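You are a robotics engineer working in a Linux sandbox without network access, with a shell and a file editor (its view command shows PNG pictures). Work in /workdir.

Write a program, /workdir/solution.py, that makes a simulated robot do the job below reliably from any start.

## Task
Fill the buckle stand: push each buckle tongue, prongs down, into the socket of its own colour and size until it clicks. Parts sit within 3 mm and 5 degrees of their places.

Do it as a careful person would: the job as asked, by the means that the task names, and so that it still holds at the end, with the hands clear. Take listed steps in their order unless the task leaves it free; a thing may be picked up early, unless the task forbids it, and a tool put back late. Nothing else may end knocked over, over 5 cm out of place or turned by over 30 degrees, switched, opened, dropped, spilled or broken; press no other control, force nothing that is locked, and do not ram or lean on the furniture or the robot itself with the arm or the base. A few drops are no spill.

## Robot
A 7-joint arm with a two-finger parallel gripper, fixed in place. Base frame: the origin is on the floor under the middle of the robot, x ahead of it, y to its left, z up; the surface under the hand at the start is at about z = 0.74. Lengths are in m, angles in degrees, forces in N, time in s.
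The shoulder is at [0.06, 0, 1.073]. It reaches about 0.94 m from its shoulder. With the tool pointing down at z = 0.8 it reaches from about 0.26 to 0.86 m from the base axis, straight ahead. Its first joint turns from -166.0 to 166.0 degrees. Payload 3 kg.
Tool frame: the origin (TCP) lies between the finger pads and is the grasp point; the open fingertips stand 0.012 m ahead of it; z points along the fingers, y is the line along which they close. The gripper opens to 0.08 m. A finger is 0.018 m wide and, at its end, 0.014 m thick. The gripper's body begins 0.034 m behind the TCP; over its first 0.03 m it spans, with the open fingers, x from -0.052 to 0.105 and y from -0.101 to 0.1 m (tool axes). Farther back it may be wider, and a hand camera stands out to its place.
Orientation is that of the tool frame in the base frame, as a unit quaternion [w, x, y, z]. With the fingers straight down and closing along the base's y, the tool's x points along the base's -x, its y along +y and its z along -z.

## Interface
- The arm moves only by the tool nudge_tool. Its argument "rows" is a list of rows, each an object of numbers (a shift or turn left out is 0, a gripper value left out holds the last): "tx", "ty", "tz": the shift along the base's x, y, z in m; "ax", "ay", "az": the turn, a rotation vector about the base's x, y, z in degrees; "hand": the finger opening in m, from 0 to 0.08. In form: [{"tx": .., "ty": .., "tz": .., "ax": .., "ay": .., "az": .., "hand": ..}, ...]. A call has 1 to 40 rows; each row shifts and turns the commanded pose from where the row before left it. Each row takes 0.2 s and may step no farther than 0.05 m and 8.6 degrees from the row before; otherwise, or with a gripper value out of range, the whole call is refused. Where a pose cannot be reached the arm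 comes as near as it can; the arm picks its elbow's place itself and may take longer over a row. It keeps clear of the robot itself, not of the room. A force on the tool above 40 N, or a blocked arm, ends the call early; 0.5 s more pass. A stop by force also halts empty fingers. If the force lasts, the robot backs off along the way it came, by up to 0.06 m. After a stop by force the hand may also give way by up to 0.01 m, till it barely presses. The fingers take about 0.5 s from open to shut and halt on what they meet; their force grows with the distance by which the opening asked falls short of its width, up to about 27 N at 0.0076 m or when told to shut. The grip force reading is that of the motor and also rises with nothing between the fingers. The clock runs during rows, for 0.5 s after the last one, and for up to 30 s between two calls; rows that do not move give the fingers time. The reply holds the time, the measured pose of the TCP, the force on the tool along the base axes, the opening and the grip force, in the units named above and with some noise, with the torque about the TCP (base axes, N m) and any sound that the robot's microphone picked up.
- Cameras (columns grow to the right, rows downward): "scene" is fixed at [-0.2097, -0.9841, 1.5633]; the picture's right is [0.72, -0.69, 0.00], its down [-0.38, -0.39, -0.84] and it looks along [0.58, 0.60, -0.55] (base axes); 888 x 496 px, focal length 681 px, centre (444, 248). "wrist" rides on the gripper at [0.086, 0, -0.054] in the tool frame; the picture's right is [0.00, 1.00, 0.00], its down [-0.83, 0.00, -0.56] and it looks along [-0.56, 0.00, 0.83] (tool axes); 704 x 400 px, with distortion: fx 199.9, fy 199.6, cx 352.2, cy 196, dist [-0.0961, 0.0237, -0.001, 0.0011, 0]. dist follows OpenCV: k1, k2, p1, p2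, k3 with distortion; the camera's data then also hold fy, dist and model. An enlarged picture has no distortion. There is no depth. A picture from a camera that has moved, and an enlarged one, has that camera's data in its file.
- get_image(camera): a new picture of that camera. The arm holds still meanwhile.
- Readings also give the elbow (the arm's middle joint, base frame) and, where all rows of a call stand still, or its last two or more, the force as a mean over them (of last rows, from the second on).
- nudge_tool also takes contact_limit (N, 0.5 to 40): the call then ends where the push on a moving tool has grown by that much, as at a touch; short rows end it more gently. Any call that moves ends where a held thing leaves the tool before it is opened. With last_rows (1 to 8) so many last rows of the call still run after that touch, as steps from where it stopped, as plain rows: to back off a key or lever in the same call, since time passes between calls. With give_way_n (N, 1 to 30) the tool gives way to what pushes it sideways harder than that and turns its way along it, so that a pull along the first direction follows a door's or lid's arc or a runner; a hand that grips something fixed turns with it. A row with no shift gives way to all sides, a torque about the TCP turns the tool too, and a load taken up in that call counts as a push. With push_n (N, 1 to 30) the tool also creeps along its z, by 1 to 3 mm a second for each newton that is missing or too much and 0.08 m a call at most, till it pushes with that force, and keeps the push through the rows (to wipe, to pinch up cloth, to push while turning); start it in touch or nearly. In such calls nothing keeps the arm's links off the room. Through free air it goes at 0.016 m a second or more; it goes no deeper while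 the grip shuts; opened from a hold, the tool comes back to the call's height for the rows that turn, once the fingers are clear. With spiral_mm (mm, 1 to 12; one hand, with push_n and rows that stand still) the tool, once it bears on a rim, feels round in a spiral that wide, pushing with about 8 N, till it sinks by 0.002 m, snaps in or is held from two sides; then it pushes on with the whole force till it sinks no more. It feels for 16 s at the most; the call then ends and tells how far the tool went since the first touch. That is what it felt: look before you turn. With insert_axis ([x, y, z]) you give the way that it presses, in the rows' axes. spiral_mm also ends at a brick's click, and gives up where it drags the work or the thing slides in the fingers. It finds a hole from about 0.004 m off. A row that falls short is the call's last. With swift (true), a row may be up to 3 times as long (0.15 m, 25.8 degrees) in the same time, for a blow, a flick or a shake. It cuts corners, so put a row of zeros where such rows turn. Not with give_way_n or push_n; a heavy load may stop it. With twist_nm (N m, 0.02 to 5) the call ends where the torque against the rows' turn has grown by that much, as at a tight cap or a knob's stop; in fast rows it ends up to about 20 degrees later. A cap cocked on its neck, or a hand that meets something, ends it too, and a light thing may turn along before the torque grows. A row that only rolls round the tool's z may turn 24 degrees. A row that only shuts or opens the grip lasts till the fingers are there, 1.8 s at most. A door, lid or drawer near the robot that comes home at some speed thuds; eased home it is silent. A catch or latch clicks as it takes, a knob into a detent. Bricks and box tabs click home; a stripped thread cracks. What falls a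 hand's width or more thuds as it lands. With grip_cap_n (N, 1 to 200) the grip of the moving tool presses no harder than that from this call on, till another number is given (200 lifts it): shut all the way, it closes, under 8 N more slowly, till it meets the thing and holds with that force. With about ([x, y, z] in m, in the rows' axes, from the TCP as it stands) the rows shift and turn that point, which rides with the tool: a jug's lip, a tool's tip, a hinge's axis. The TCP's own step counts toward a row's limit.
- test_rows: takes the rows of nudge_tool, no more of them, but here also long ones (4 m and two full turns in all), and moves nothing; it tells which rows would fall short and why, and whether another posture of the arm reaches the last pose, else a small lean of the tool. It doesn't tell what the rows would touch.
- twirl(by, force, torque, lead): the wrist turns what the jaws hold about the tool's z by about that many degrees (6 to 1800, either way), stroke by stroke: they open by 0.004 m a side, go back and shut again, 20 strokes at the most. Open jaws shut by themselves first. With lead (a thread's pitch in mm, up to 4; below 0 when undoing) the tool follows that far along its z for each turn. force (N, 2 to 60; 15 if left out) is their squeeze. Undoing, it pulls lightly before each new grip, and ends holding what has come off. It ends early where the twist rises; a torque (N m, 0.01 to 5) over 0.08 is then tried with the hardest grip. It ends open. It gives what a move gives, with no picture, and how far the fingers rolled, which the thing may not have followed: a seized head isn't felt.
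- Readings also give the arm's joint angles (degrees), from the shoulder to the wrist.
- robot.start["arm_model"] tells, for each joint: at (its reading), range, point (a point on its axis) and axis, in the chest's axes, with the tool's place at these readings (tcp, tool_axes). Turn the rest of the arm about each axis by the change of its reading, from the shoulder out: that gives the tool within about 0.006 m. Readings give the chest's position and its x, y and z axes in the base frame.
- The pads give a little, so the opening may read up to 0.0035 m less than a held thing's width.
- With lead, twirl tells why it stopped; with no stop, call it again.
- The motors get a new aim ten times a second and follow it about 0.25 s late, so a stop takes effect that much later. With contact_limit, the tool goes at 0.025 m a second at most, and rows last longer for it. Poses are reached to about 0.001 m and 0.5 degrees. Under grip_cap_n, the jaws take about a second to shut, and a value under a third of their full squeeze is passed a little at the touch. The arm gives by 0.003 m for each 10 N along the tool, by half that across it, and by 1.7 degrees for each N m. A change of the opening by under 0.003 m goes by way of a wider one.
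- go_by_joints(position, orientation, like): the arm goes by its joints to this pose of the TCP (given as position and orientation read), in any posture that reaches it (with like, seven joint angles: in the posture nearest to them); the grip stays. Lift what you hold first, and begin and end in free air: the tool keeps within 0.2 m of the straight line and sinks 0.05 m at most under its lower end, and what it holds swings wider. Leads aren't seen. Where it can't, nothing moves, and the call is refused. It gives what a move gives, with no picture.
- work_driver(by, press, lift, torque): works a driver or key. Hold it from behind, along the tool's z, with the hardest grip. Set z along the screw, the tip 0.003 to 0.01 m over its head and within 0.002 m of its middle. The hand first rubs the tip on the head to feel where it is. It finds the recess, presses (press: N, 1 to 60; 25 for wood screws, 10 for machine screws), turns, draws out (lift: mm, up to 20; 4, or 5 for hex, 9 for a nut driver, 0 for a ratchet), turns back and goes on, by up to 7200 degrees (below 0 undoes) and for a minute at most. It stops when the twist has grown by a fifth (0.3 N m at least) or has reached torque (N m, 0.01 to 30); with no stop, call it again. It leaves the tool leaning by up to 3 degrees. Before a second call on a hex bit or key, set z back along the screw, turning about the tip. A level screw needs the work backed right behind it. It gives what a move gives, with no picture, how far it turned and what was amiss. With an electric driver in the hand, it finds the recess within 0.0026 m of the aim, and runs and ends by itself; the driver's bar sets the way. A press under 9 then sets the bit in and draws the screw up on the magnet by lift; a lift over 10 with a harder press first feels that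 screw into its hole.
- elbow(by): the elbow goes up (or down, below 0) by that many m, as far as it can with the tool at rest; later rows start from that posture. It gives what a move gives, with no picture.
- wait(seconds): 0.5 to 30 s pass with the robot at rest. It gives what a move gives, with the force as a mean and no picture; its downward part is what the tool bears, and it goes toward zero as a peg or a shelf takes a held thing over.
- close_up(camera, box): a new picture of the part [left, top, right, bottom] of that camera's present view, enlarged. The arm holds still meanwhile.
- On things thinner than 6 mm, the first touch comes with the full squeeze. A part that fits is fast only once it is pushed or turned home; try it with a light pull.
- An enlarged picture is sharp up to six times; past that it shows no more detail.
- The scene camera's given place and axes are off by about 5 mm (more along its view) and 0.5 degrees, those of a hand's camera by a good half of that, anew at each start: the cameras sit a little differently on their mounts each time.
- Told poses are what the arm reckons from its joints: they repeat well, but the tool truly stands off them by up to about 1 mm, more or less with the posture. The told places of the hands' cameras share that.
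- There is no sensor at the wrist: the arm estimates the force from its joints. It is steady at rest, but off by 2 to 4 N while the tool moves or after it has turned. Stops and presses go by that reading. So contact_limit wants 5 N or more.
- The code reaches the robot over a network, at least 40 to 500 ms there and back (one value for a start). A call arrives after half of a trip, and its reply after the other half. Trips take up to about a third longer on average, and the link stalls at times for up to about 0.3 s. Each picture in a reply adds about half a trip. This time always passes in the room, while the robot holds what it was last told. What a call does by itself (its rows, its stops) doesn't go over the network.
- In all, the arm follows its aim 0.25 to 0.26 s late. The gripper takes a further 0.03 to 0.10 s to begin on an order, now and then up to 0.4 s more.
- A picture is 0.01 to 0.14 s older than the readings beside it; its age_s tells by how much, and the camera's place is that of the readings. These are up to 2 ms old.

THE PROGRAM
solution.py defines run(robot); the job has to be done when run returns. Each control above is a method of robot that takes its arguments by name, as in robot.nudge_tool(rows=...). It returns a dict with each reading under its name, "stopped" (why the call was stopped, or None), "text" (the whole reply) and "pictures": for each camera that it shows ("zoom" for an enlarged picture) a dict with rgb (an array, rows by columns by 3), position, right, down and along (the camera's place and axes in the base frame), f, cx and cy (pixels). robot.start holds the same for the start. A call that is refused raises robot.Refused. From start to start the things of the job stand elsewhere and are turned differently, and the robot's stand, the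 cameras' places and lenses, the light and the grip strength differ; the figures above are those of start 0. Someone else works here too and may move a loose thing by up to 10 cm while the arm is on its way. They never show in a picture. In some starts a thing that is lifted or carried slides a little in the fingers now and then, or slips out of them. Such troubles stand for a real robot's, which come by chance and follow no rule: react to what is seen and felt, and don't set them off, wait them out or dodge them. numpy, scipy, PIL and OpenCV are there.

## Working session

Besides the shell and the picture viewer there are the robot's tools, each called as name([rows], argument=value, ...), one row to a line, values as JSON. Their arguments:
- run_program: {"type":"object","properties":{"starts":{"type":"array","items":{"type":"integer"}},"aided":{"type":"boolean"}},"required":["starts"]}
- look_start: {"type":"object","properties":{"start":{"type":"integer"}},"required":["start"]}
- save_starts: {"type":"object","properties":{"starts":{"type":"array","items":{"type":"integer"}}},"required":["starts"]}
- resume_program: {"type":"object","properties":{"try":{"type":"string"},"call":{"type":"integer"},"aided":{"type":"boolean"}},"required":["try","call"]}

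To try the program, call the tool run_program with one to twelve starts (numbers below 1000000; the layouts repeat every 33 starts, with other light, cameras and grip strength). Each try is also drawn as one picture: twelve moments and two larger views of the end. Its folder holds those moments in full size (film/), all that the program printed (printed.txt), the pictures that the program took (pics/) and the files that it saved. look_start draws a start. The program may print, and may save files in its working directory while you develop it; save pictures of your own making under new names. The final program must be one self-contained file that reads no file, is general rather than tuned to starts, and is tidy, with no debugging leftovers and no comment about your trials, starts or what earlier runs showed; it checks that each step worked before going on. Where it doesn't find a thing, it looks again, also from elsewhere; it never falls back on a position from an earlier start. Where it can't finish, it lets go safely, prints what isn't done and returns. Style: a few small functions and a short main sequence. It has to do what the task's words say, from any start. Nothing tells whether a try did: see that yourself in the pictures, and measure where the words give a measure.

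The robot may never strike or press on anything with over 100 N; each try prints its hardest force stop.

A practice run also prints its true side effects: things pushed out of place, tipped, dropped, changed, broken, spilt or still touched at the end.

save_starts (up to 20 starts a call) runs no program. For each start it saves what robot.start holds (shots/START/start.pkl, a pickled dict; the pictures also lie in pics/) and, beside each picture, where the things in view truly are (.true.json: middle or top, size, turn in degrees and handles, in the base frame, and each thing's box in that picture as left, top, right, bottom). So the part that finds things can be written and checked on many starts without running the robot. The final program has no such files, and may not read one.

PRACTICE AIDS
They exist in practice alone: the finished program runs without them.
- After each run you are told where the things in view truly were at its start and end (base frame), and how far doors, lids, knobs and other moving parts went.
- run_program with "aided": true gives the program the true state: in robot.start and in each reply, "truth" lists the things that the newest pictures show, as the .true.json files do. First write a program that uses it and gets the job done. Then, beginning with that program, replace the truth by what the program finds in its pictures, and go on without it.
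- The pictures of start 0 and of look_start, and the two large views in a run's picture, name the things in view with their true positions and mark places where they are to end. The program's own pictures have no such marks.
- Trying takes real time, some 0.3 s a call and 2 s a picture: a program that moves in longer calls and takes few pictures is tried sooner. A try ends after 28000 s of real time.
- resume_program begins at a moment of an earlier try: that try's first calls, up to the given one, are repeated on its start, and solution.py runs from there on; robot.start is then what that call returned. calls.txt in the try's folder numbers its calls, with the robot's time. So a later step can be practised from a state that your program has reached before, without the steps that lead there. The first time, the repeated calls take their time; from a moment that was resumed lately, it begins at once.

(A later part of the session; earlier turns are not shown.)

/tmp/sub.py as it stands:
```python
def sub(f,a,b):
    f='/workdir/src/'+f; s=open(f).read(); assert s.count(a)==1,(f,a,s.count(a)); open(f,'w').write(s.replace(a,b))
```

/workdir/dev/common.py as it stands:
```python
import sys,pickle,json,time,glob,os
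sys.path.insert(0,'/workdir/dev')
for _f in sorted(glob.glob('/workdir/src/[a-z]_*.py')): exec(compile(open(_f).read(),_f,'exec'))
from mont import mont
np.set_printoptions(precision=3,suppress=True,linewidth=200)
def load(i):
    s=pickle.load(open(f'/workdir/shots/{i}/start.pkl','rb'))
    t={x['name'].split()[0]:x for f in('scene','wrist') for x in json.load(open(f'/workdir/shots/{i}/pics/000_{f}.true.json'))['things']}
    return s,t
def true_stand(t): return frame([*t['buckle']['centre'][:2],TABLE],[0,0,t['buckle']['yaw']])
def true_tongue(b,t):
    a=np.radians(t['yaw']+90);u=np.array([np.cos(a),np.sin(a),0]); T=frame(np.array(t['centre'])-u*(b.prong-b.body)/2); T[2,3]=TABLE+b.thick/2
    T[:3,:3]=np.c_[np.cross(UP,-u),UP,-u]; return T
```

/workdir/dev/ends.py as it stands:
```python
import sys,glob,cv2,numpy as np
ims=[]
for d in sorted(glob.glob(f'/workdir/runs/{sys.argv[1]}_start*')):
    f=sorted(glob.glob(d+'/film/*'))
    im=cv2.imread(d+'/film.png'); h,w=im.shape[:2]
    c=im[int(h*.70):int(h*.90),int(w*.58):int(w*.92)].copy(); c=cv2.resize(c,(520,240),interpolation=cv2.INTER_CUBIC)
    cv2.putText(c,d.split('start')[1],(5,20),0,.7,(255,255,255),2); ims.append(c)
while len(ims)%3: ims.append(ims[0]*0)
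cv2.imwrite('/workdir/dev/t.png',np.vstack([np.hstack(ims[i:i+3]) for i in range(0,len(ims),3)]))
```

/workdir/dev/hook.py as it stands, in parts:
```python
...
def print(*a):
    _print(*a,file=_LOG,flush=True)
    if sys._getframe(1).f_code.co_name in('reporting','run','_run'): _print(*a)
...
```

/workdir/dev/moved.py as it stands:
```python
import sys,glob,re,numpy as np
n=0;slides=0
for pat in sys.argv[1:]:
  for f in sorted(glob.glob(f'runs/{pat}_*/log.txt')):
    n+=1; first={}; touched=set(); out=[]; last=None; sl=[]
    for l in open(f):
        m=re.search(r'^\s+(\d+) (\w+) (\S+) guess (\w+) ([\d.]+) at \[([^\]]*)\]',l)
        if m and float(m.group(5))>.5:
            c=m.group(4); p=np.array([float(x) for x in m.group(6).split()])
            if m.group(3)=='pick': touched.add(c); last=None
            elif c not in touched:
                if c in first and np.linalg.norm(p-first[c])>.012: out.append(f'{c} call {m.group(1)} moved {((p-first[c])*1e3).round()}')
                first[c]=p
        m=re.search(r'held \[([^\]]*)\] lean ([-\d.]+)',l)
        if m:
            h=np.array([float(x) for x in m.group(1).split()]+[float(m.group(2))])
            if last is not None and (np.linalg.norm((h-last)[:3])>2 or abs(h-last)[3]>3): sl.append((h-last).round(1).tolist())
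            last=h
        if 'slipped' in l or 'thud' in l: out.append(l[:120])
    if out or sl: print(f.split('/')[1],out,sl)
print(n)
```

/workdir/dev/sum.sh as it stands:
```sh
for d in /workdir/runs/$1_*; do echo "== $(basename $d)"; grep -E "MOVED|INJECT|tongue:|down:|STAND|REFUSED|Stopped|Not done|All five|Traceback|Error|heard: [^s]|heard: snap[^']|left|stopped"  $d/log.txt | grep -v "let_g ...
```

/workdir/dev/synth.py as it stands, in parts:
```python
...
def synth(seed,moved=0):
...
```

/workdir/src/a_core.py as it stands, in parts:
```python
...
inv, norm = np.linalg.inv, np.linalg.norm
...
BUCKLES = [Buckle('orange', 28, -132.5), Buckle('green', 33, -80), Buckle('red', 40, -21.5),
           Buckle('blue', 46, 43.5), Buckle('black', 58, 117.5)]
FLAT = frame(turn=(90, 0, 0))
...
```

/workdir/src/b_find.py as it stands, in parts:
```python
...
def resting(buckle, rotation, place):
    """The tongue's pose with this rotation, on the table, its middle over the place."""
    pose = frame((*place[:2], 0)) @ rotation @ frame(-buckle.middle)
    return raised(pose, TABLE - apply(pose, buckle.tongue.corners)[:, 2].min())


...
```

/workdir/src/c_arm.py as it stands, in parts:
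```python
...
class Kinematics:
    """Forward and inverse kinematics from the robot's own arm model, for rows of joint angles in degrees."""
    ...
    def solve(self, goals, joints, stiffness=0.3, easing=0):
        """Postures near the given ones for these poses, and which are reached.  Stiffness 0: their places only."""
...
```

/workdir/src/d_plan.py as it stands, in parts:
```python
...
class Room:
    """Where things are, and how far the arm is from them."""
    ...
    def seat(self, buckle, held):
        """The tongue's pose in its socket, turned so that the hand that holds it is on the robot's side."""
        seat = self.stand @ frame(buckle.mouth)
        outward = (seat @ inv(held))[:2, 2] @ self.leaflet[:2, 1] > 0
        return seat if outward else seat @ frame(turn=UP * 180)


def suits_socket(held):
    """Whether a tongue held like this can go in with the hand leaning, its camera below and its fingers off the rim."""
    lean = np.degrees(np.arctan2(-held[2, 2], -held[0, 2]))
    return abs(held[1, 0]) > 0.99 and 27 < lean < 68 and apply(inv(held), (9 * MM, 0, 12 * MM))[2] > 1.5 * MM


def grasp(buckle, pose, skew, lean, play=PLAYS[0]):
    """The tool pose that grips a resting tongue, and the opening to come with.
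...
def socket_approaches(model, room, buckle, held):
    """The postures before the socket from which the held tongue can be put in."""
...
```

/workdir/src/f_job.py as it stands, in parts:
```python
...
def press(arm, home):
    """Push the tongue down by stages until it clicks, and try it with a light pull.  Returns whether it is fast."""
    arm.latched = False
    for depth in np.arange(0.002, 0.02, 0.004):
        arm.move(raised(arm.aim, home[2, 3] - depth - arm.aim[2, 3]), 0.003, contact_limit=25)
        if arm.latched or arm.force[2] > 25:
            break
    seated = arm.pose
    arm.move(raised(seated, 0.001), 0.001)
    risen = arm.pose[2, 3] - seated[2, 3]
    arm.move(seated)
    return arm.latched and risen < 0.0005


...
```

run_program(starts=[324,325,349,314,358,367,372,357,382,365,391,375])

```text
start 324: the program ran to its end; ended at 356 s after 241 calls; force stops 0; side effects: none; picture: runs/038_start324/film.png
truly, at the start (base frame, m): buckle stand middle [0.768, -0.23, 0.781], turned 80.0 degrees; orange buckle tongue middle [0.687, -0.54, 0.746], turned -42.0 degrees; green buckle tongue middle [0.746, 0.024, 0.746], turned -74.0 degrees; red buckle tongue middle [0.666, -0.453, 0.747], turned -129.0 degrees; blue buckle tongue middle [0.851, 0.008, 0.747], turned -48.0 degrees; black buckle tongue middle [0.618, -0.258, 0.748], turned -81.0 degrees
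truly, at the end (base frame, m): buckle stand middle [0.768, -0.23, 0.781], turned 80.0 degrees; orange buckle tongue middle [0.745, -0.361, 0.805], turned 79.0 degrees; green buckle tongue middle [0.754, -0.309, 0.807], turned 81.0 degrees; red buckle tongue middle [0.764, -0.252, 0.81], turned 80.0 degrees; blue buckle tongue middle [0.775, -0.188, 0.812], turned 80.0 degrees; black buckle tongue middle [0.788, -0.115, 0.817], turned 81.0 degrees; leaflet middle [0.965, -0.27, 0.873], turned -90.0 degrees
All five tongues are home.

start 325: the program ran to its end; ended at 304 s after 231 calls; force stops 0; side effects: none; picture: runs/038_start325/film.png
truly, at the start (base frame, m): buckle stand middle [0.425, 0.339, 0.781], turned -53.0 degrees; orange buckle tongue middle [0.454, 0.048, 0.746], turned 1.0 degrees; green buckle tongue middle [0.209, 0.379, 0.746], turned -62.0 degrees; red buckle tongue middle [0.617, 0.121, 0.747], turned -98.0 degrees; blue buckle tongue middle [0.217, 0.521, 0.747], turned -72.0 degrees; black buckle tongue middle [0.262, 0.258, 0.748], turned -38.0 degrees
truly, at the end (base frame, m): buckle stand middle [0.425, 0.339, 0.781], turned -53.0 degrees; orange buckle tongue middle [0.344, 0.444, 0.805], turned 127.0 degrees; green buckle tongue middle [0.376, 0.403, 0.807], turned 127.0 degrees; red buckle tongue middle [0.412, 0.356, 0.81], turned 127.0 degrees; blue buckle tongue middle [0.451, 0.304, 0.812], turned 128.0 degrees; black buckle tongue middle [0.496, 0.246, 0.817], turned 128.0 degrees; leaflet middle [0.581, 0.442, 0.873], turned -44.0 degrees
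All five tongues are home.

start 349: the program ran to its end; ended at 289 s after 222 calls; force stops 0; side effects: none; picture: runs/038_start349/film.png
truly, at the start (base frame, m): buckle stand middle [0.343, 0.634, 0.781], turned -10.0 degrees; orange buckle tongue middle [0.596, 0.465, 0.746], turned 38.0 degrees; green buckle tongue middle [0.107, 0.568, 0.746], turned -50.0 degrees; red buckle tongue middle [0.589, 0.616, 0.747], turned -4.0 degrees; blue buckle tongue middle [0.03, 0.617, 0.747], turned -17.0 degrees; black buckle tongue middle [0.228, 0.46, 0.748], turned -36.0 degrees
truly, at the end (base frame, m): buckle stand middle [0.343, 0.633, 0.781], turned -10.0 degrees; orange buckle tongue middle [0.212, 0.657, 0.805], turned 170.0 degrees; green buckle tongue middle [0.263, 0.647, 0.807], turned 170.0 degrees; red buckle tongue middle [0.321, 0.637, 0.81], turned 170.0 degrees; blue buckle tongue middle [0.385, 0.625, 0.812], turned 170.0 degrees; black buckle tongue middle [0.458, 0.612, 0.817], turned 170.0 degrees; leaflet middle [0.28, 0.829, 0.873], turned 0.0 degrees
All five tongues are home.

start 314: the program ran to its end; ended at 321 s after 245 calls; force stops 0; side effects: none; picture: runs/038_start314/film.png
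truly, at the start (base frame, m): buckle stand middle [0.77, -0.185, 0.781], turned -98.0 degrees; orange buckle tongue middle [0.657, -0.551, 0.746], turned -56.0 degrees; green buckle tongue middle [0.598, 0.072, 0.746], turned -88.0 degrees; red buckle tongue middle [0.75, -0.446, 0.747], turned -128.0 degrees; blue buckle tongue middle [0.832, 0.048, 0.747], turned -71.0 degrees; black buckle tongue middle [0.635, -0.164, 0.748], turned -62.0 degrees
truly, at the end (base frame, m): buckle stand middle [0.77, -0.185, 0.781], turned -98.0 degrees; orange buckle tongue middle [0.79, -0.054, 0.805], turned 83.0 degrees; green buckle tongue middle [0.782, -0.106, 0.807], turned 82.0 degrees; red buckle tongue middle [0.773, -0.163, 0.81], turned 82.0 degrees; blue buckle tongue middle [0.764, -0.228, 0.812], turned 82.0 degrees; black buckle tongue middle [0.753, -0.301, 0.817], turned 82.0 degrees; leaflet middle [0.96, -0.265, 0.873], turned -92.0 degrees
All five tongues are home.

start 358: the program ran to its end; ended at 329 s after 247 calls; force stops 0; side effects: none; picture: runs/038_start358/film.png
truly, at the start (base frame, m): buckle stand middle [0.425, 0.339, 0.781], turned -53.0 degrees; orange buckle tongue middle [0.454, 0.048, 0.746], turned 1.0 degrees; green buckle tongue middle [0.209, 0.379, 0.746], turned -62.0 degrees; red buckle tongue middle [0.617, 0.121, 0.747], turned -98.0 degrees; blue buckle tongue middle [0.217, 0.521, 0.747], turned -72.0 degrees; black buckle tongue middle [0.262, 0.258, 0.748], turned -38.0 degrees; leaflet middle [0.581, 0.442, 0.873], turned -44.0 degrees
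truly, at the end (base frame, m): buckle stand middle [0.425, 0.338, 0.781], turned -53.0 degrees; orange buckle tongue middle [0.344, 0.444, 0.805], turned 127.0 degrees; green buckle tongue middle [0.376, 0.402, 0.807], turned 127.0 degrees; red buckle tongue middle [0.412, 0.356, 0.81], turned 127.0 degrees; blue buckle tongue middle [0.451, 0.304, 0.812], turned 128.0 degrees; black buckle tongue middle [0.496, 0.245, 0.817], turned 127.0 degrees; leaflet middle [0.581, 0.442, 0.873], turned -44.0 degrees
All five tongues are home.

start 367: the program ran to its end; ended at 290 s after 210 calls; force stops 0; side effects: none; picture: runs/038_start367/film.png
truly, at the start (base frame, m): buckle stand middle [0.566, -0.121, 0.781], turned -99.0 degrees; orange buckle tongue middle [0.384, -0.437, 0.746], turned -61.0 degrees; green buckle tongue middle [0.427, 0.169, 0.746], turned -95.0 degrees; red buckle tongue middle [0.571, -0.416, 0.747], turned -88.0 degrees; blue buckle tongue middle [0.606, 0.205, 0.747], turned -113.0 degrees; black buckle tongue middle [0.438, -0.061, 0.748], turned -81.0 degrees
truly, at the end (base frame, m): buckle stand middle [0.566, -0.121, 0.781], turned -99.0 degrees; orange buckle tongue middle [0.587, 0.01, 0.805], turned 80.0 degrees; green buckle tongue middle [0.579, -0.042, 0.807], turned 80.0 degrees; red buckle tongue middle [0.569, -0.1, 0.81], turned 81.0 degrees; blue buckle tongue middle [0.559, -0.164, 0.812], turned 81.0 degrees; black buckle tongue middle [0.547, -0.237, 0.817], turned 81.0 degrees; leaflet middle [0.753, -0.125, 0.873], turned -88.0 degrees
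All five tongues are home.

start 372: the program ran to its end; ended at 261 s after 205 calls; force stops 0; side effects: none; picture: runs/038_start372/film.png
truly, at the start (base frame, m): buckle stand middle [0.59, 0.222, 0.781], turned -38.0 degrees; orange buckle tongue middle [0.658, -0.113, 0.746], turned -28.0 degrees; green buckle tongue middle [0.253, 0.308, 0.746], turned -42.0 degrees; red buckle tongue middle [0.787, 0.012, 0.747], turned -42.0 degrees; blue buckle tongue middle [0.468, 0.503, 0.747], turned -9.0 degrees; black buckle tongue middle [0.535, 0.104, 0.748], turned -71.0 degrees; leaflet middle [0.767, 0.309, 0.873], turned -42.0 degrees
truly, at the end (base frame, m): buckle stand middle [0.59, 0.222, 0.781], turned -38.0 degrees; orange buckle tongue middle [0.485, 0.304, 0.805], turned 142.0 degrees; green buckle tongue middle [0.526, 0.272, 0.807], turned 142.0 degrees; red buckle tongue middle [0.572, 0.235, 0.81], turned 142.0 degrees; blue buckle tongue middle [0.623, 0.195, 0.812], turned 142.0 degrees; black buckle tongue middle [0.681, 0.149, 0.817], turned 142.0 degrees; leaflet middle [0.767, 0.309, 0.873], turned -42.0 degrees
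All five tongues are home.

start 357: the program ran to its end; ended at 326 s after 244 calls; force stops 0; side effects: none; picture: runs/038_start357/film.png
truly, at the start (base frame, m): buckle stand middle [0.768, -0.23, 0.781], turned 80.0 degrees; orange buckle tongue middle [0.687, -0.539, 0.746], turned -42.0 degrees; green buckle tongue middle [0.746, 0.024, 0.746], turned -74.0 degrees; red buckle tongue middle [0.667, -0.453, 0.747], turned -129.0 degrees; blue buckle tongue middle [0.851, 0.008, 0.747], turned -48.0 degrees; black buckle tongue middle [0.619, -0.258, 0.748], turned -81.0 degrees
truly, at the end (base frame, m): buckle stand middle [0.768, -0.23, 0.781], turned 80.0 degrees; orange buckle tongue middle [0.745, -0.361, 0.805], turned 80.0 degrees; green buckle tongue middle [0.754, -0.309, 0.807], turned 80.0 degrees; red buckle tongue middle [0.764, -0.252, 0.81], turned 80.0 degrees; blue buckle tongue middle [0.776, -0.187, 0.812], turned 80.0 degrees; black buckle tongue middle [0.788, -0.115, 0.817], turned 80.0 degrees; leaflet middle [0.965, -0.269, 0.873], turned -90.0 degrees
All five tongues are home.

start 382: the program ran to its end; ended at 335 s after 229 calls; force stops 0; side effects: none; picture: runs/038_start382/film.png
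truly, at the start (base frame, m): buckle stand middle [0.343, 0.634, 0.781], turned -10.0 degrees; orange buckle tongue middle [0.596, 0.465, 0.746], turned 38.0 degrees; green buckle tongue middle [0.107, 0.568, 0.746], turned -50.0 degrees; red buckle tongue middle [0.589, 0.616, 0.747], turned -4.0 degrees; blue buckle tongue middle [0.03, 0.617, 0.747], turned -17.0 degrees; black buckle tongue middle [0.228, 0.46, 0.748], turned -36.0 degrees; leaflet middle [0.28, 0.829, 0.873], turned 0.0 degrees
truly, at the end (base frame, m): buckle stand middle [0.342, 0.635, 0.781], turned -11.0 degrees; orange buckle tongue middle [0.212, 0.659, 0.805], turned 169.0 degrees; green buckle tongue middle [0.263, 0.65, 0.807], turned 169.0 degrees; red buckle tongue middle [0.321, 0.639, 0.81], turned 169.0 degrees; blue buckle tongue middle [0.384, 0.627, 0.812], turned 169.0 degrees; black buckle tongue middle [0.457, 0.613, 0.817], turned 170.0 degrees; leaflet middle [0.28, 0.829, 0.873], turned 0.0 degrees
All five tongues are home.

start 365: the program ran to its end; ended at 315 s after 225 calls; force stops 0; side effects: none; picture: runs/038_start365/film.png
truly, at the start (base frame, m): buckle stand middle [0.275, -0.54, 0.781], turned -140.0 degrees; orange buckle tongue middle [-0.017, -0.63, 0.746], turned -131.0 degrees; green buckle tongue middle [0.351, -0.281, 0.746], turned -128.0 degrees; red buckle tongue middle [0.109, -0.828, 0.747], turned 175.0 degrees; blue buckle tongue middle [0.465, -0.343, 0.747], turned -105.0 degrees; black buckle tongue middle [0.197, -0.397, 0.748], turned -146.0 degrees; leaflet middle [0.397, -0.67, 0.873], turned -134.0 degrees
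truly, at the end (base frame, m): buckle stand middle [0.275, -0.539, 0.781], turned -140.0 degrees; orange buckle tongue middle [0.377, -0.454, 0.805], turned 40.0 degrees; green buckle tongue middle [0.337, -0.488, 0.807], turned 40.0 degrees; red buckle tongue middle [0.292, -0.525, 0.81], turned 41.0 degrees; blue buckle tongue middle [0.242, -0.567, 0.812], turned 41.0 degrees; black buckle tongue middle [0.186, -0.615, 0.817], turned 40.0 degrees; leaflet middle [0.397, -0.67, 0.873], turned -134.0 degrees
All five tongues are home.

start 391: the program ran to its end; ended at 436 s after 251 calls; force stops 0; side effects: none; picture: runs/038_start391/film.png
truly, at the start (base frame, m): buckle stand middle [0.425, 0.339, 0.781], turned -53.0 degrees; orange buckle tongue middle [0.454, 0.048, 0.746], turned 1.0 degrees; green buckle tongue middle [0.209, 0.379, 0.746], turned -62.0 degrees; red buckle tongue middle [0.617, 0.121, 0.747], turned -98.0 degrees; blue buckle tongue middle [0.217, 0.521, 0.747], turned -72.0 degrees; black buckle tongue middle [0.262, 0.258, 0.748], turned -38.0 degrees; leaflet middle [0.581, 0.442, 0.873], turned -44.0 degrees
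truly, at the end (base frame, m): buckle stand middle [0.425, 0.338, 0.781], turned -53.0 degrees; orange buckle tongue middle [0.344, 0.444, 0.805], turned 127.0 degrees; green buckle tongue middle [0.376, 0.402, 0.807], turned 128.0 degrees; red buckle tongue middle [0.412, 0.356, 0.81], turned 127.0 degrees; blue buckle tongue middle [0.451, 0.304, 0.812], turned 128.0 degrees; black buckle tongue middle [0.496, 0.245, 0.817], turned 128.0 degrees; leaflet middle [0.581, 0.442, 0.873], turned -44.0 degrees
All five tongues are home.

start 375: the program ran to its end; ended at 327 s after 240 calls; force stops 0; side effects: none; picture: runs/038_start375/film.png
truly, at the start (base frame, m): buckle stand middle [0.559, 0.375, 0.781], turned 136.0 degrees; orange buckle tongue middle [0.71, 0.171, 0.746], turned -22.0 degrees; green buckle tongue middle [0.326, 0.611, 0.746], turned -97.0 degrees; red buckle tongue middle [0.818, 0.205, 0.747], turned -49.0 degrees; blue buckle tongue middle [0.431, 0.704, 0.747], turned -44.0 degrees; black buckle tongue middle [0.446, 0.26, 0.748], turned -35.0 degrees
truly, at the end (base frame, m): buckle stand middle [0.559, 0.374, 0.781], turned 136.0 degrees; orange buckle tongue middle [0.654, 0.282, 0.805], turned 136.0 degrees; green buckle tongue middle [0.616, 0.318, 0.807], turned 136.0 degrees; red buckle tongue middle [0.574, 0.359, 0.81], turned 136.0 degrees; blue buckle tongue middle [0.528, 0.404, 0.812], turned 136.0 degrees; black buckle tongue middle [0.475, 0.456, 0.817], turned 136.0 degrees; leaflet middle [0.648, 0.529, 0.873], turned -42.0 degrees
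All five tongues are home.
```

```bash
cd /workdir; bash dev/sum.sh 038 170; python dev/presses.py 038 | head -20 | cut -c1-250; python dev/ends.py 038
```

```text
== 038_start314
All five tongues are home.
== 038_start324
All five tongues are home.
== 038_start325
All five tongues are home.
== 038_start349
All five tongues are home.
== 038_start357
All five tongues are home.
== 038_start358
135 REFUSED [  27   -7   15  158 -158   -1 -196]
All five tongues are home.
== 038_start365
150 t218 insert/push_h/press/move 5x{tx-0.0003, tz0.0008, ay-0.083} p[ 0.2866 -0.519 0.8325] e[ 0. 0.1 -1. ] F[0.7 2.8 1.9] g0.0396 q[ -38 27 -26 128 137 24 -140]  TIP [ 
All five tongues are home.
== 038_start367
All five tongues are home.
== 038_start372
All five tongues are home.
== 038_start375
All five tongues are home.
== 038_start382
190 REFUSED [ 10  42  34 113 -78 -10  32]
203 t298 insert/push_h/press/move 1x{tz-0.001} p[0.4568 0.6037 0.8446] e[-0.3 0.1 0.7] F[-2.6 0.7 0.1] g0.0573 q[ 20 54 30 99 -75 -8 28]  TIP [ -0.1  -0.8 -37.7] sh 0.7 F
215 t316 insert/draw_o/move 10x{tx-0.0001, tz0.0048, ax0.0713} p[0.4553 0.6039 0.8912] e[ 0.2 -0.5 0. ] F[ 0.2 -1.3 0.9] g0.0573 q[ 11 52 42 104 -72 -2 22]  TIP [-1.4 -0.
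All five tongues are home.
== 038_start391
139 REFUSED [  21  -14   24  158 -158    4 -199]
All five tongues are home.
62 presses; snap 62 pop 2 late 0 two-stage 3
{'f': '038_start357', 'call': '236', 'stages': 2, 'snap': True, 'pop': False, 'latepop': False, 'Fp': 11.3, 'Fpull': [0.3, -1.1, -2.8], 'risen': 0.0, 'gap': 0.057, 'e': [-0.1, 0.2, 6.5]}
{'f': '038_start365', 'call': '149', 'stages': 1, 'snap': True, 'pop': True, 'latepop': False, 'Fp': 10.5, 'Fpull': [0.7, 2.8, 1.9], 'risen': 0.0, 'gap': 0.04, 'e': [-1.3, 0.2, 3.0]}
{'f': '038_start372', 'call': '197', 'stages': 2, 'snap': True, 'pop': False, 'latepop': False, 'Fp': 11.6, 'Fpull': [-0.9, 0.8, -4.0], 'risen': 0.1, 'gap': 0.057, 'e': [0.2, -0.7, 5.7]}
{'f': '038_start382', 'call': '200', 'stages': 2, 'snap': True, 'pop': True, 'latepop': False, 'Fp': 15.7, 'Fpull': [6.5, 9.3, -9.2], 'risen': 0.2, 'gap': 0.057, 'e': [0.3, -1.3, 6.0]}
{'f': '038_start382', 'call': '212', 'stages': 1, 'snap': True, 'pop': False, 'latepop': False, 'Fp': 8.3, 'Fpull': [9.8, 7.0, -9.3], 'risen': 0.6, 'gap': 0.057, 'e': [0.1, -1.0, 2.3]}
[-9.239 -3.89  -0.8    1.38   1.978]
```

View /workdir/dev/t.png

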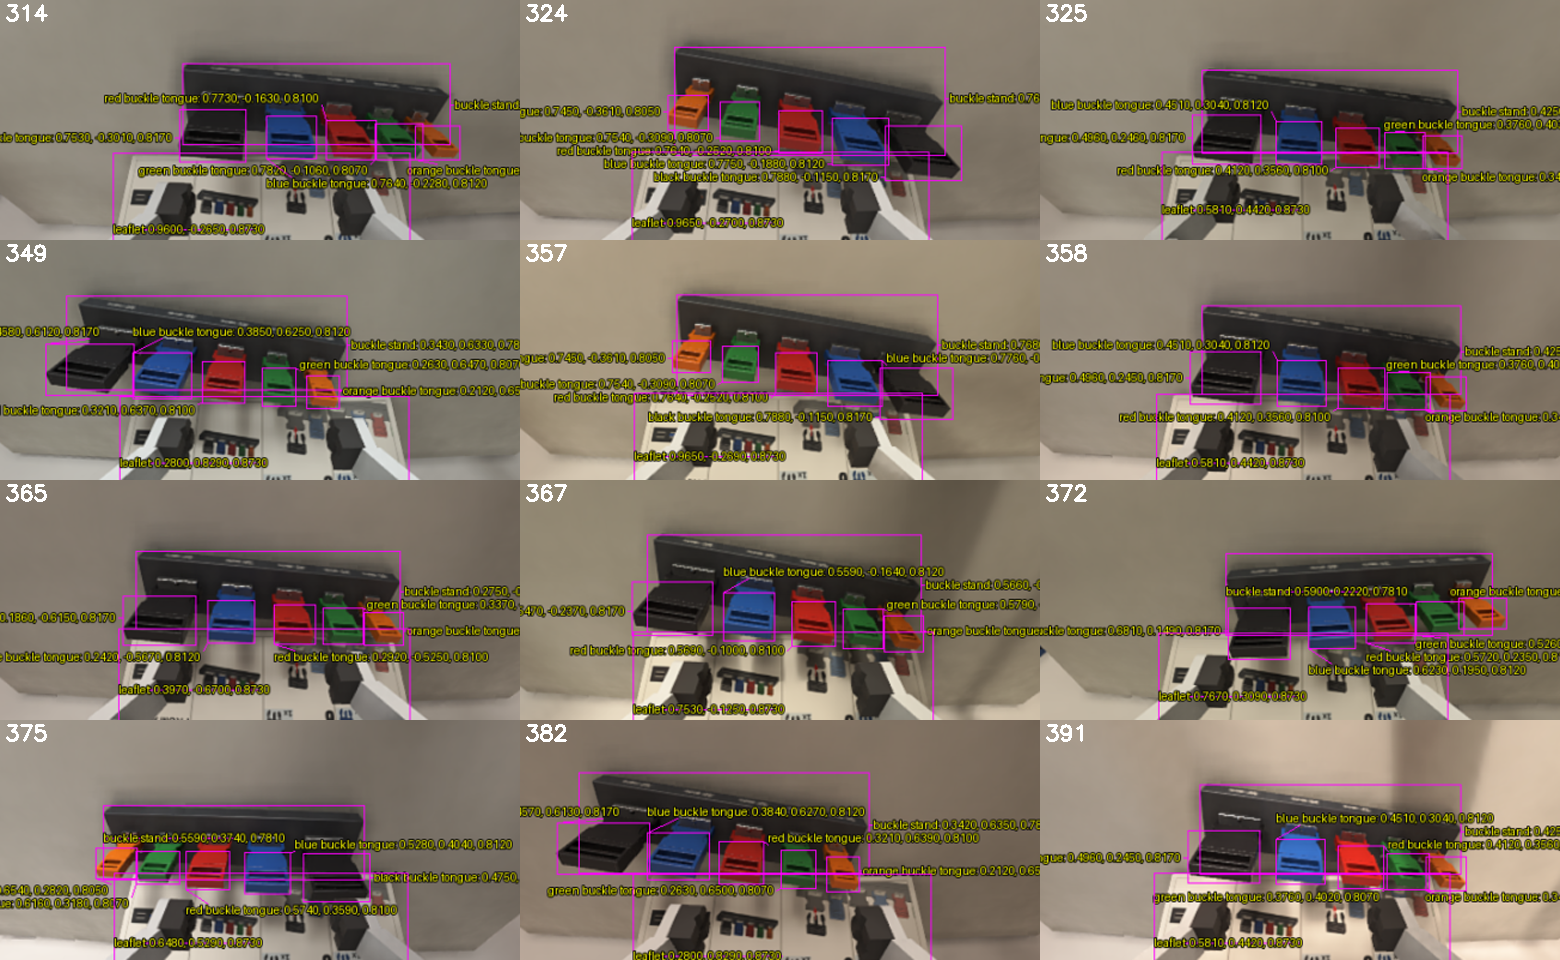

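```bash
cd /workdir; python - <<'E'
import re,glob,numpy as np
np.set_printoptions(precision=1,suppress=True,linewidth=200)
rows=[]
for f in sorted(glob.glob('/workdir/runs/03[3-8]_*/log.txt')+glob.glob('/workdir/runs/029_*/log.txt')+glob.glob('/workdir/runs/02[0-2]_*/log.txt')):
    L=[l for l in open(f) if re.match(r'\s*\d+ t\d+ ',l)]
    def g(l,k): return np.array(re.search(' '+k+r'\[([^\]]*)\]',l)[1].split(),float)
    for i,l in enumerate(L):
        if 'press/move' in l and 'contact_limit' not in l and 'contact_limit' in L[i-1] and 'press/move' in L[i+1]:
            q=g(l,'q'); rows.append((int(f.split('start')[1].split('/')[0])%33,q[4],q[5],q[3],'pop' in l+L[i+1],np.hypot(*g(l,'F')[:2]),np.hypot(*g(L[i-1],'F')[:2])))
R=np.array(rows)
for lo,hi in ((-40,-3),(-3,5),(5,12),(12,20),(20,30),(30,45),(45,130)):
    m=(R[:,2]>=lo)&(R[:,2]<hi); print(lo,hi,m.sum(),'pops',R[m,4].sum(),'side pull',R[m,5].mean().round(1) if m.any() else '', 'side press',R[m,6].mean().round(1) if m.any() else '',sorted(set(R[m,0].astype(int).tolist())) if hi<=12 else '')
print(R[R[:,2]<5])
E
grep -E "^ *(18[5-9]|19[0-9]|2[01][0-9]) t" runs/038_start382/log.txt | cut -c1-240
```

```text
-40 -3 20 pops 6.0 side pull 4.1 side press 4.7 [11, 19, 20, 27]
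-3 5 10 pops 0.0 side pull 2.3 side press 3.0 [0, 15, 16, 18, 20, 27]
5 12 25 pops 1.0 side pull 1.6 side press 2.9 [1, 5, 11, 16, 19, 20, 21, 27, 28, 30]
12 20 122 pops 4.0 side pull 1.4 side press 3.2 
20 30 172 pops 8.0 side pull 1.5 side press 3.0 
30 45 58 pops 3.0 side pull 1.4 side press 2.9 
45 130 6 pops 0.0 side pull 1.4 side press 2.4 
[[  16.   -57.    -2.   106.     0.     2.1    1.3]
 [  20.    83.    -6.    87.     0.     2.9    3.9]
 [  20.   117.     4.    88.     0.     1.1    3.6]
 [  27.   -20.   -10.    98.     0.     0.2    3.8]
 [   0.  -118.     3.   112.     0.     2.5    2.2]
 [  16.   -55.    -2.   106.     0.     1.4    2.3]
 [  20.    86.    -9.    85.     0.     5.2    4.7]
 [  20.     1.   -16.   103.     0.     0.4    4.2]
 [  20.   105.     2.    89.     0.     2.8    1.6]
 [  15.  -113.     1.   110.     0.     2.8    4.6]
 [  27.   -74.    -3.    89.     0.     3.3    5.4]
 [  19.   -73.    -8.    99.     0.     2.     5.6]
 [  11.   101.   -20.    96.     1.     2.1    8. ]
 [  11.   105.   -19.    95.     0.     1.7    4.4]
 [  11.    31.   -27.   126.     0.     1.3    2.7]
 [  19.   -67.    -6.   101.     0.     2.7    6.3]
 [  16.   -56.    -2.   106.     0.     3.4    1.8]
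 [  18.   -59.     0.   106.     0.     1.3    3.5]
 [  19.   -73.    -8.    99.     1.     9.1    8.3]
 [  19.   -74.    -6.    99.     1.     9.     8.1]
 [  19.   -73.    -5.   100.     0.     2.4    6.4]
 [  20.    43.   -15.    96.     0.     1.2    1.1]
 [  20.    75.     1.    96.     0.     1.9    3.1]
 [  27.   -99.    -5.    86.     0.     4.     0.8]
 [  19.   -73.    -8.   100.     1.     1.9    4.9]
 [  19.   -74.    -6.   100.     1.     9.3    6.8]
 [  27.   -46.    -8.    94.     0.     1.2    1.5]
 [  19.   -75.    -8.    99.     1.    11.3    7.7]
 [  19.   -76.    -7.    99.     0.    12.     1.9]
 [  19.   -74.    -6.   100.     0.     2.1    2.5]]
185 t274 pick/grip 1x{hand0.0} p[0.2125 0.4376 0.7563] e[ 0. -0.3 -0. ] F[-0.1 0. 0.2] g0.0573 q[ 37 30 31 143 -152 40 -26]   
187 t277 pick/move 2x{tz0.025} p[0.2127 0.4375 0.8063] e[ 0.2 -0.4 -0. ] F[ 0.3 -0.3 0.9] g0.0573 q[ 35 21 33 145 -148 33 -27]   
189 t280 travel/swing [ 20 27 33 128 -113 11 2] p[0.3297 0.4901 0.8518] e[ 0.6 0.1 -0. ] F[-0.5 0.1 1.6] g0.0573 q[ 20 27 33 128 -113 11 2]   
191 t281 travel/swing/swing [ 15 35 34 120 -96 0 17] p[0.3704 0.5222 0.8671] e[ 0.3 0.3 -0.5] F[-1.6 2.8 -0.7] g0.0573 q[ 15 35 34 121 -93 0 14]   
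192 t283 travel/swing/swing [ 10 42 34 113 -78 -10 32] p[0.446 0.5424 0.8972] e[ 0.5 0.2 -0.4] F[0.2 0.5 1.5] g0.0573 q[ 10 42 34 114 -77 -10 30]   
195 t286 insert/push_h/align/move 3x{tx0.0038, ty0.0208, tz-0.003, az0.0612} p[0.4568 0.6048 0.8888] e[0. 0.3 0.2] F[ 0. -0.3 -0.3] g0.0573 q[ 11 52 41 103 -72 -1 22]  TIP [-0.1  0.2  6.2] sh 44.6 Fy -0.3 
198 t288 insert/push_h/enter/move 1x{ty0.0004, tz-0.0033, ax-0.0902} p[0.4573 0.6043 0.885 ] e[ 0.5 -0.6 -0.3] F[-0.4 0.4 1.3] g0.0573 q[ 12 53 40 103 -72 -2 22]  TIP [ 0.6 -0.4  2.7] sh 41.1 Fy 0.3 
199 t290 insert/push_h/enter/move 8x{tz-0.0019}{contact_limit7} p[0.4566 0.6047 0.8704] e[-0.2 -0.2 0.1] F[-0.2 -2.4 -0.1] g0.0573 q[ 14 53 38 102 -73 -3 24]  TIP [ -0.2  -0.4 -11.9] sh 26.5 Fy -2.4 
200 t293 insert/push_h/press/move 10x{tz-0.0028}{contact_limit25} p[0.4569 0.6043 0.8451] e[ 0.1 -0.6 3.2] F[-0.5 -2.5 4.4] g0.0573 q[ 19 54 31 99 -75 -8 28]  TIP [  0.1  -0.3 -37.2] sh 1.2 Fy -2.5 
201 t294 insert/push_h/press/move 2x{tz-0.002}{contact_limit25} p[0.4571 0.6036 0.8439] e[ 0.3 -1.3 6. ] F[-6. -4.8 15.7] g0.0573 q[ 20 54 30 99 -75 -9 29]  TIP [  0.2  -0.6 -38.3] sh 0.1 Fy -5.8 ['heard: snap']
202 t297 insert/push_h/press/move 8x{ty-0.0002, tz0.0009, ax0.073} p[0.4561 0.6051 0.8441] e[-1. 1.5 -0.8] F[ 6.5 9.3 -9.2] g0.0577 q[ 19 55 31 99 -75 -8 28]  TIP [ -0.9   0.2 -38.2] sh 0.2 Fy 10.3 
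203 t298 insert/push_h/press/move 1x{tz-0.001} p[0.4568 0.6037 0.8446] e[-0.3 0.1 0.7] F[-2.6 0.7 0.1] g0.0573 q[ 20 54 30 99 -75 -8 28]  TIP [ -0.1  -0.8 -37.7] sh 0.7 Fy 0.2 ['heard: pop']
204 t301 insert/draw_o/move 10x{tz0.0048} p[0.4572 0.6034 0.8925] e[ 0.4 -0.3 0.2] F[-1.6 -0.1 -0.1] g0.0573 q[ 11 52 41 104 -70 -2 21]  TIP [ 0.4 -1.  10.2] sh 48.6 Fy -0.4 
207 t303 insert/push_h/align/move 1x{tx-0.0004, ty0.0012, tz-0.0051, ax-0.5262, ay-0.1546} p[0.4566 0.604 0.8871] e[ 0.2 -0.9 -0.1] F[-2. -1.1 -1.2] g0.0573 q[ 12 52 40 103 -71 -1 22]  TIP [ 0.4 -0.8  5.9] sh 44.3 Fy -1.4 
210 t305 insert/push_h/enter/move 1x{ty0.0001, tz-0.003} p[0.4563 0.605 0.8844] e[-0.1 0. 0.2] F[-2.6 -1.1 -0.1] g0.0573 q[ 12 52 40 103 -71 -2 22]  TIP [-0.  -0.   3.2] sh 41.6 Fy -1.5 
211 t308 insert/push_h/enter/move 8x{tz-0.0019}{contact_limit7} p[0.4563 0.6045 0.8692] e[-0.1 -0.5 0. ] F[ 0.5 -1. 0.4] g0.0573 q[ 15 53 37 102 -72 -4 24]  TIP [  0.1  -0.6 -12. ] sh 26.4 Fy -0.9 
212 t310 insert/push_h/press/move 10x{tz-0.0028}{contact_limit25} p[0.4565 0.604 0.8431] e[ 0.1 -1. 2.3] F[-1.9 0.2 8.3] g0.0573 q[ 19 55 32 99 -77 -7 29]  TIP [ -0.   -0.7 -38. ] sh 0.4 Fy -0.1 ['heard: snap']
213 t312 insert/push_h/press/move 4x{ty-0.0002, tz0.0008, ax0.0635, ay0.0715} p[0.4556 0.607 0.8437] e[-0.9 3. -0.4] F[ 9.8 7. -9.3] g0.0577 q[ 18 55 32 99 -76 -7 28]  TIP [ -1.2   2.1 -37.4] sh 1.0 Fy 8.6 
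214 t313 insert/push_h/press/move 1x{tz-0.001} p[0.4551 0.6044 0.8436] e[-1.4 0.4 0.5] F[-14.7 1.9 2.4] g0.0577 q[ 20 55 30 98 -77 -8 31]  TIP [ -1.9   0.1 -37.4] sh 1.0 Fy -0.7 
215 t316 insert/draw_o/move 10x{tx-0.0001, tz0.0048, ax0.0713} p[0.4553 0.6039 0.8912] e[ 0.2 -0.5 0. ] F[ 0.2 -1.3 0.9] g0.0573 q[ 11 52 42 104 -72 -2 22]  TIP [-1.4 -0.6 10.1] sh 48.5 Fy -1.2 ['heard: pop']
218 t318 insert/push_h/align/move 1x{tx0.0007, ty0.0007, tz-0.0041, ax-1.4214, ay-0.1511, az-0.28} p[0.4561 0.6047 0.8876] e[ 0.3 -0.4 0.5] F[-0.6 0.5 1.4] g0.0573 q[ 11 53 42 103 -71 0 21]  TIP [ 0.3 -0.3  6.5] sh 44.9 Fy 0.4 
```

```bash
cd /workdir; cat > dev/j6.py <<'E'
exec(open('/workdir/dev/synth.py').read().split("if __name__")[0])
for i in (11,19,20,27,16,0):
    A=L[i]; room=Room(A['leaf']@A['stand'],A['leaf'])
    for b in BUCKLES:
        flat=resting(b,FLAT,np.zeros(3)); tool,op=grasp(b,flat,0,45); held=inv(tool)@flat
        if not suits_socket(held): tool,op=grasp(b,flat,180,45); held=inv(tool)@flat
        out=[]
        for low in (None,0,10):
            k=Kinematics(A['start'])
            if low is not None:
                easy=k.low.copy(); easy[5]=low
                k.strain=lambda j,k=k,easy=easy: np.exp((j - k.high) / 15) + np.exp((easy - j) / 15)
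            P=socket_approaches(k,room,b,held); home=room.seat(b,held)@inv(held)
            out.append([k.solve(home,p[None])[0][0].round().astype(int).tolist() for p in P[:3]])
        if out[0] and min(p[5] for p in out[0][:2])<5:
            print(i,b.colour)
            for o in out: print('    ',o)
E
python dev/j6.py
```

```text
11 orange
     [[100, 52, -26, 108, 70, -15, -19], [104, 55, -31, 97, 110, -11, -57], [105, 52, -37, 117, 29, -14, 23]]
     [[11, 60, 59, 112, -125, 54, 108], [106, 56, -33, 100, 103, -10, -48], [105, 58, -53, 93, -126, -12, -182]]
     [[11, 61, 60, 112, -125, 54, 108], [106, 56, -33, 100, 103, -10, -48], [105, 56, -53, 98, -106, -11, -203]]
11 green
     [[90, 45, -21, 119, 43, -22, -1], [95, 47, -41, 100, -136, -4, -184], [3, 59, 61, 117, -128, 51, 107]]
     [[3, 59, 61, 117, -128, 52, 107], [93, 45, -40, 102, -130, -2, -192], [106, 55, -40, 100, 140, -4, -87]]
     [[2, 60, 62, 117, -128, 52, 106], [91, 44, -37, 104, -126, 0, -198], [101, 48, -39, 124, 9, -19, 37]]
11 red
     [[83, 39, -31, 107, -145, 3, -186], [86, 42, -26, 128, 20, -26, 16], [-6, 58, 62, 121, -131, 48, 106]]
     [[-7, 58, 63, 121, -131, 49, 105], [81, 38, -30, 107, -143, 3, -189], [106, 52, -45, 107, 146, 3, -96]]
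     [[-7, 59, 63, 122, -131, 49, 105], [79, 37, -28, 108, -141, 4, -193], [106, 52, -45, 107, 146, 3, -96]]
19 blue
     [[69, 40, -4, 102, 116, 13, -124], [17, 57, 41, 98, -119, 2, 70], [32, 47, 29, 116, -10, -19, -25]]
     [[81, 41, -18, 103, 116, 19, -118], [5, 67, 55, 102, -116, 13, 54], [31, 48, 32, 116, -3, -18, -32]]
     [[89, 43, -27, 104, 118, 23, -115], [1, 72, 60, 103, -116, 18, 49], [29, 48, 34, 116, 3, -18, -38]]
19 black
     [[57, 41, 3, 98, 99, 14, -116], [18, 55, 32, 99, -74, -7, 26], [21, 52, 35, 110, -12, -11, -31]]
     [[76, 43, -20, 99, 106, 24, -112], [53, 42, 8, 98, 98, 11, -117], [1, 70, 56, 98, -98, 11, 31]]
     [[82, 45, -28, 100, 109, 28, -110], [-2, 75, 61, 98, -101, 16, 29], [21, 52, 33, 109, -23, -11, -21]]
20 orange
     [[75, 52, -15, 101, 15, -15, 7], [25, 57, 37, 90, -115, 24, 95], [77, 53, -23, 101, -8, -15, 32]]
     [[20, 61, 44, 91, -118, 28, 91], [96, 63, -37, 86, 105, 5, -62], [75, 59, -29, 69, -141, -14, -193]]
     [[17, 63, 49, 92, -120, 31, 89], [104, 69, -49, 88, 109, 13, -56], [75, 59, -29, 70, -138, -14, -195]]
20 green
     [[78, 55, -19, 84, 115, -3, -90], [18, 57, 39, 92, -117, 21, 92], [64, 50, -8, 103, 15, -17, -2]]
     [[13, 61, 46, 93, -119, 26, 89], [92, 60, -38, 89, 113, 8, -74], [65, 55, -18, 73, -147, -10, -197]]
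     [[10, 64, 51, 94, -121, 29, 86], [100, 66, -48, 90, 115, 15, -67], [64, 55, -18, 74, -145, -10, -199]]
20 red
     [[73, 52, -19, 87, 118, 2, -97], [13, 57, 39, 92, -118, 17, 89], [55, 48, -5, 105, 2, -18, 4]]
     [[7, 61, 47, 94, -120, 22, 84], [87, 57, -37, 91, 116, 11, -83], [53, 52, -8, 75, -153, -9, -202]]
     [[3, 65, 52, 94, -121, 26, 81], [94, 63, -48, 92, 118, 18, -76], [52, 52, -8, 75, -152, -9, -203]]
20 black
     [[59, 49, -17, 90, 109, 10, -100], [8, 55, 29, 88, -107, 3, 75], [26, 48, 13, 104, -4, -16, -11]]
     [[73, 54, -37, 92, 114, 20, -92], [-7, 65, 49, 91, -112, 15, 64], [26, 48, 14, 104, -2, -16, -14]]
     [[79, 58, -45, 93, 116, 25, -88], [-11, 69, 55, 92, -114, 20, 60], [26, 48, 14, 104, -1, -16, -14]]
27 green
     [[-5, 50, -19, 91, 110, 16, -105], [-24, 48, 6, 89, 103, 4, -114], [-55, 58, 26, 87, -100, -4, 63]]
     [[7, 54, -34, 93, 114, 24, -100], [-72, 69, 50, 90, -107, 12, 51], [-46, 52, 24, 103, -4, -14, -24]]
     [[13, 57, -42, 94, 117, 29, -96], [-76, 74, 57, 91, -110, 17, 48], [-46, 52, 24, 103, -5, -14, -23]]
27 red
     [[2, 48, -21, 93, 115, 13, -106], [-56, 57, 33, 90, -114, 3, 77], [-36, 49, 17, 107, -5, -18, -14]]
     [[15, 54, -37, 95, 118, 22, -98], [-68, 66, 50, 93, -115, 14, 65], [-37, 49, 18, 107, -2, -18, -18]]
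     [[22, 58, -46, 96, 120, 27, -93], [-72, 70, 56, 94, -117, 19, 60], [-37, 49, 18, 107, -1, -18, -19]]
```

```bash
cd /workdir; python dev/moved.py 038 | cut -c1-200 | head -40; grep -n "time\|t[0-9]* " runs/038_start391/log.txt | awk '{print $2}' | grep '^t' | tr -d t | awk 'NR>1 && $1-p>14 {print p, $1} {p=$1}'; python - <<'E'
exec(open('/tmp/sub.py').read())
sub('f_job.py',"return arm.latched and risen < 0.0005","return arm.latched and risen < 0.0007")
E
bash dev/build.sh final; cp solution.py /tmp/solution_v7.py; rm -rf /tmp/src_v7; cp -r src /tmp/src_v7; awk 'length>120' solution.py; python -m pyflakes solution.py 2>&1 | head
```

```text
038_start324 [] [[3.5, 0.0, 2.9, -1.8]]
038_start325 ['black call 196 moved [ 356. -164.   -1.]'] [[2.7, -0.1, 5.1, 0.0], [3.5, -0.1, 3.8, -1.0], [3.0, -0.1, 4.9, 1.0], [-21.2, 0.0, -23.2, -180.3]]
038_start358 [] [[-0.2, 0.0, 2.3, 1.5]]
038_start372 [] [[-1.9, 0.0, 1.8, 4.4]]
038_start375 [] [[-1.5, 0.1, 1.0, 4.3]]
038_start391 ['black call 217 moved [ 344. -139.    1.]'] [[-2.9, 0.1, 5.5, 6.5], [-0.4, -0.1, 2.4, 1.9], [-2.6, 0.1, 4.6, 6.6], [-1.7, -0.1, 1.4, 3.7], [-16.7, 0.0, -19.3, -182.8]]
12
16 41
360 382
1078 solution.py
python3.13: No module named pyflakes
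```

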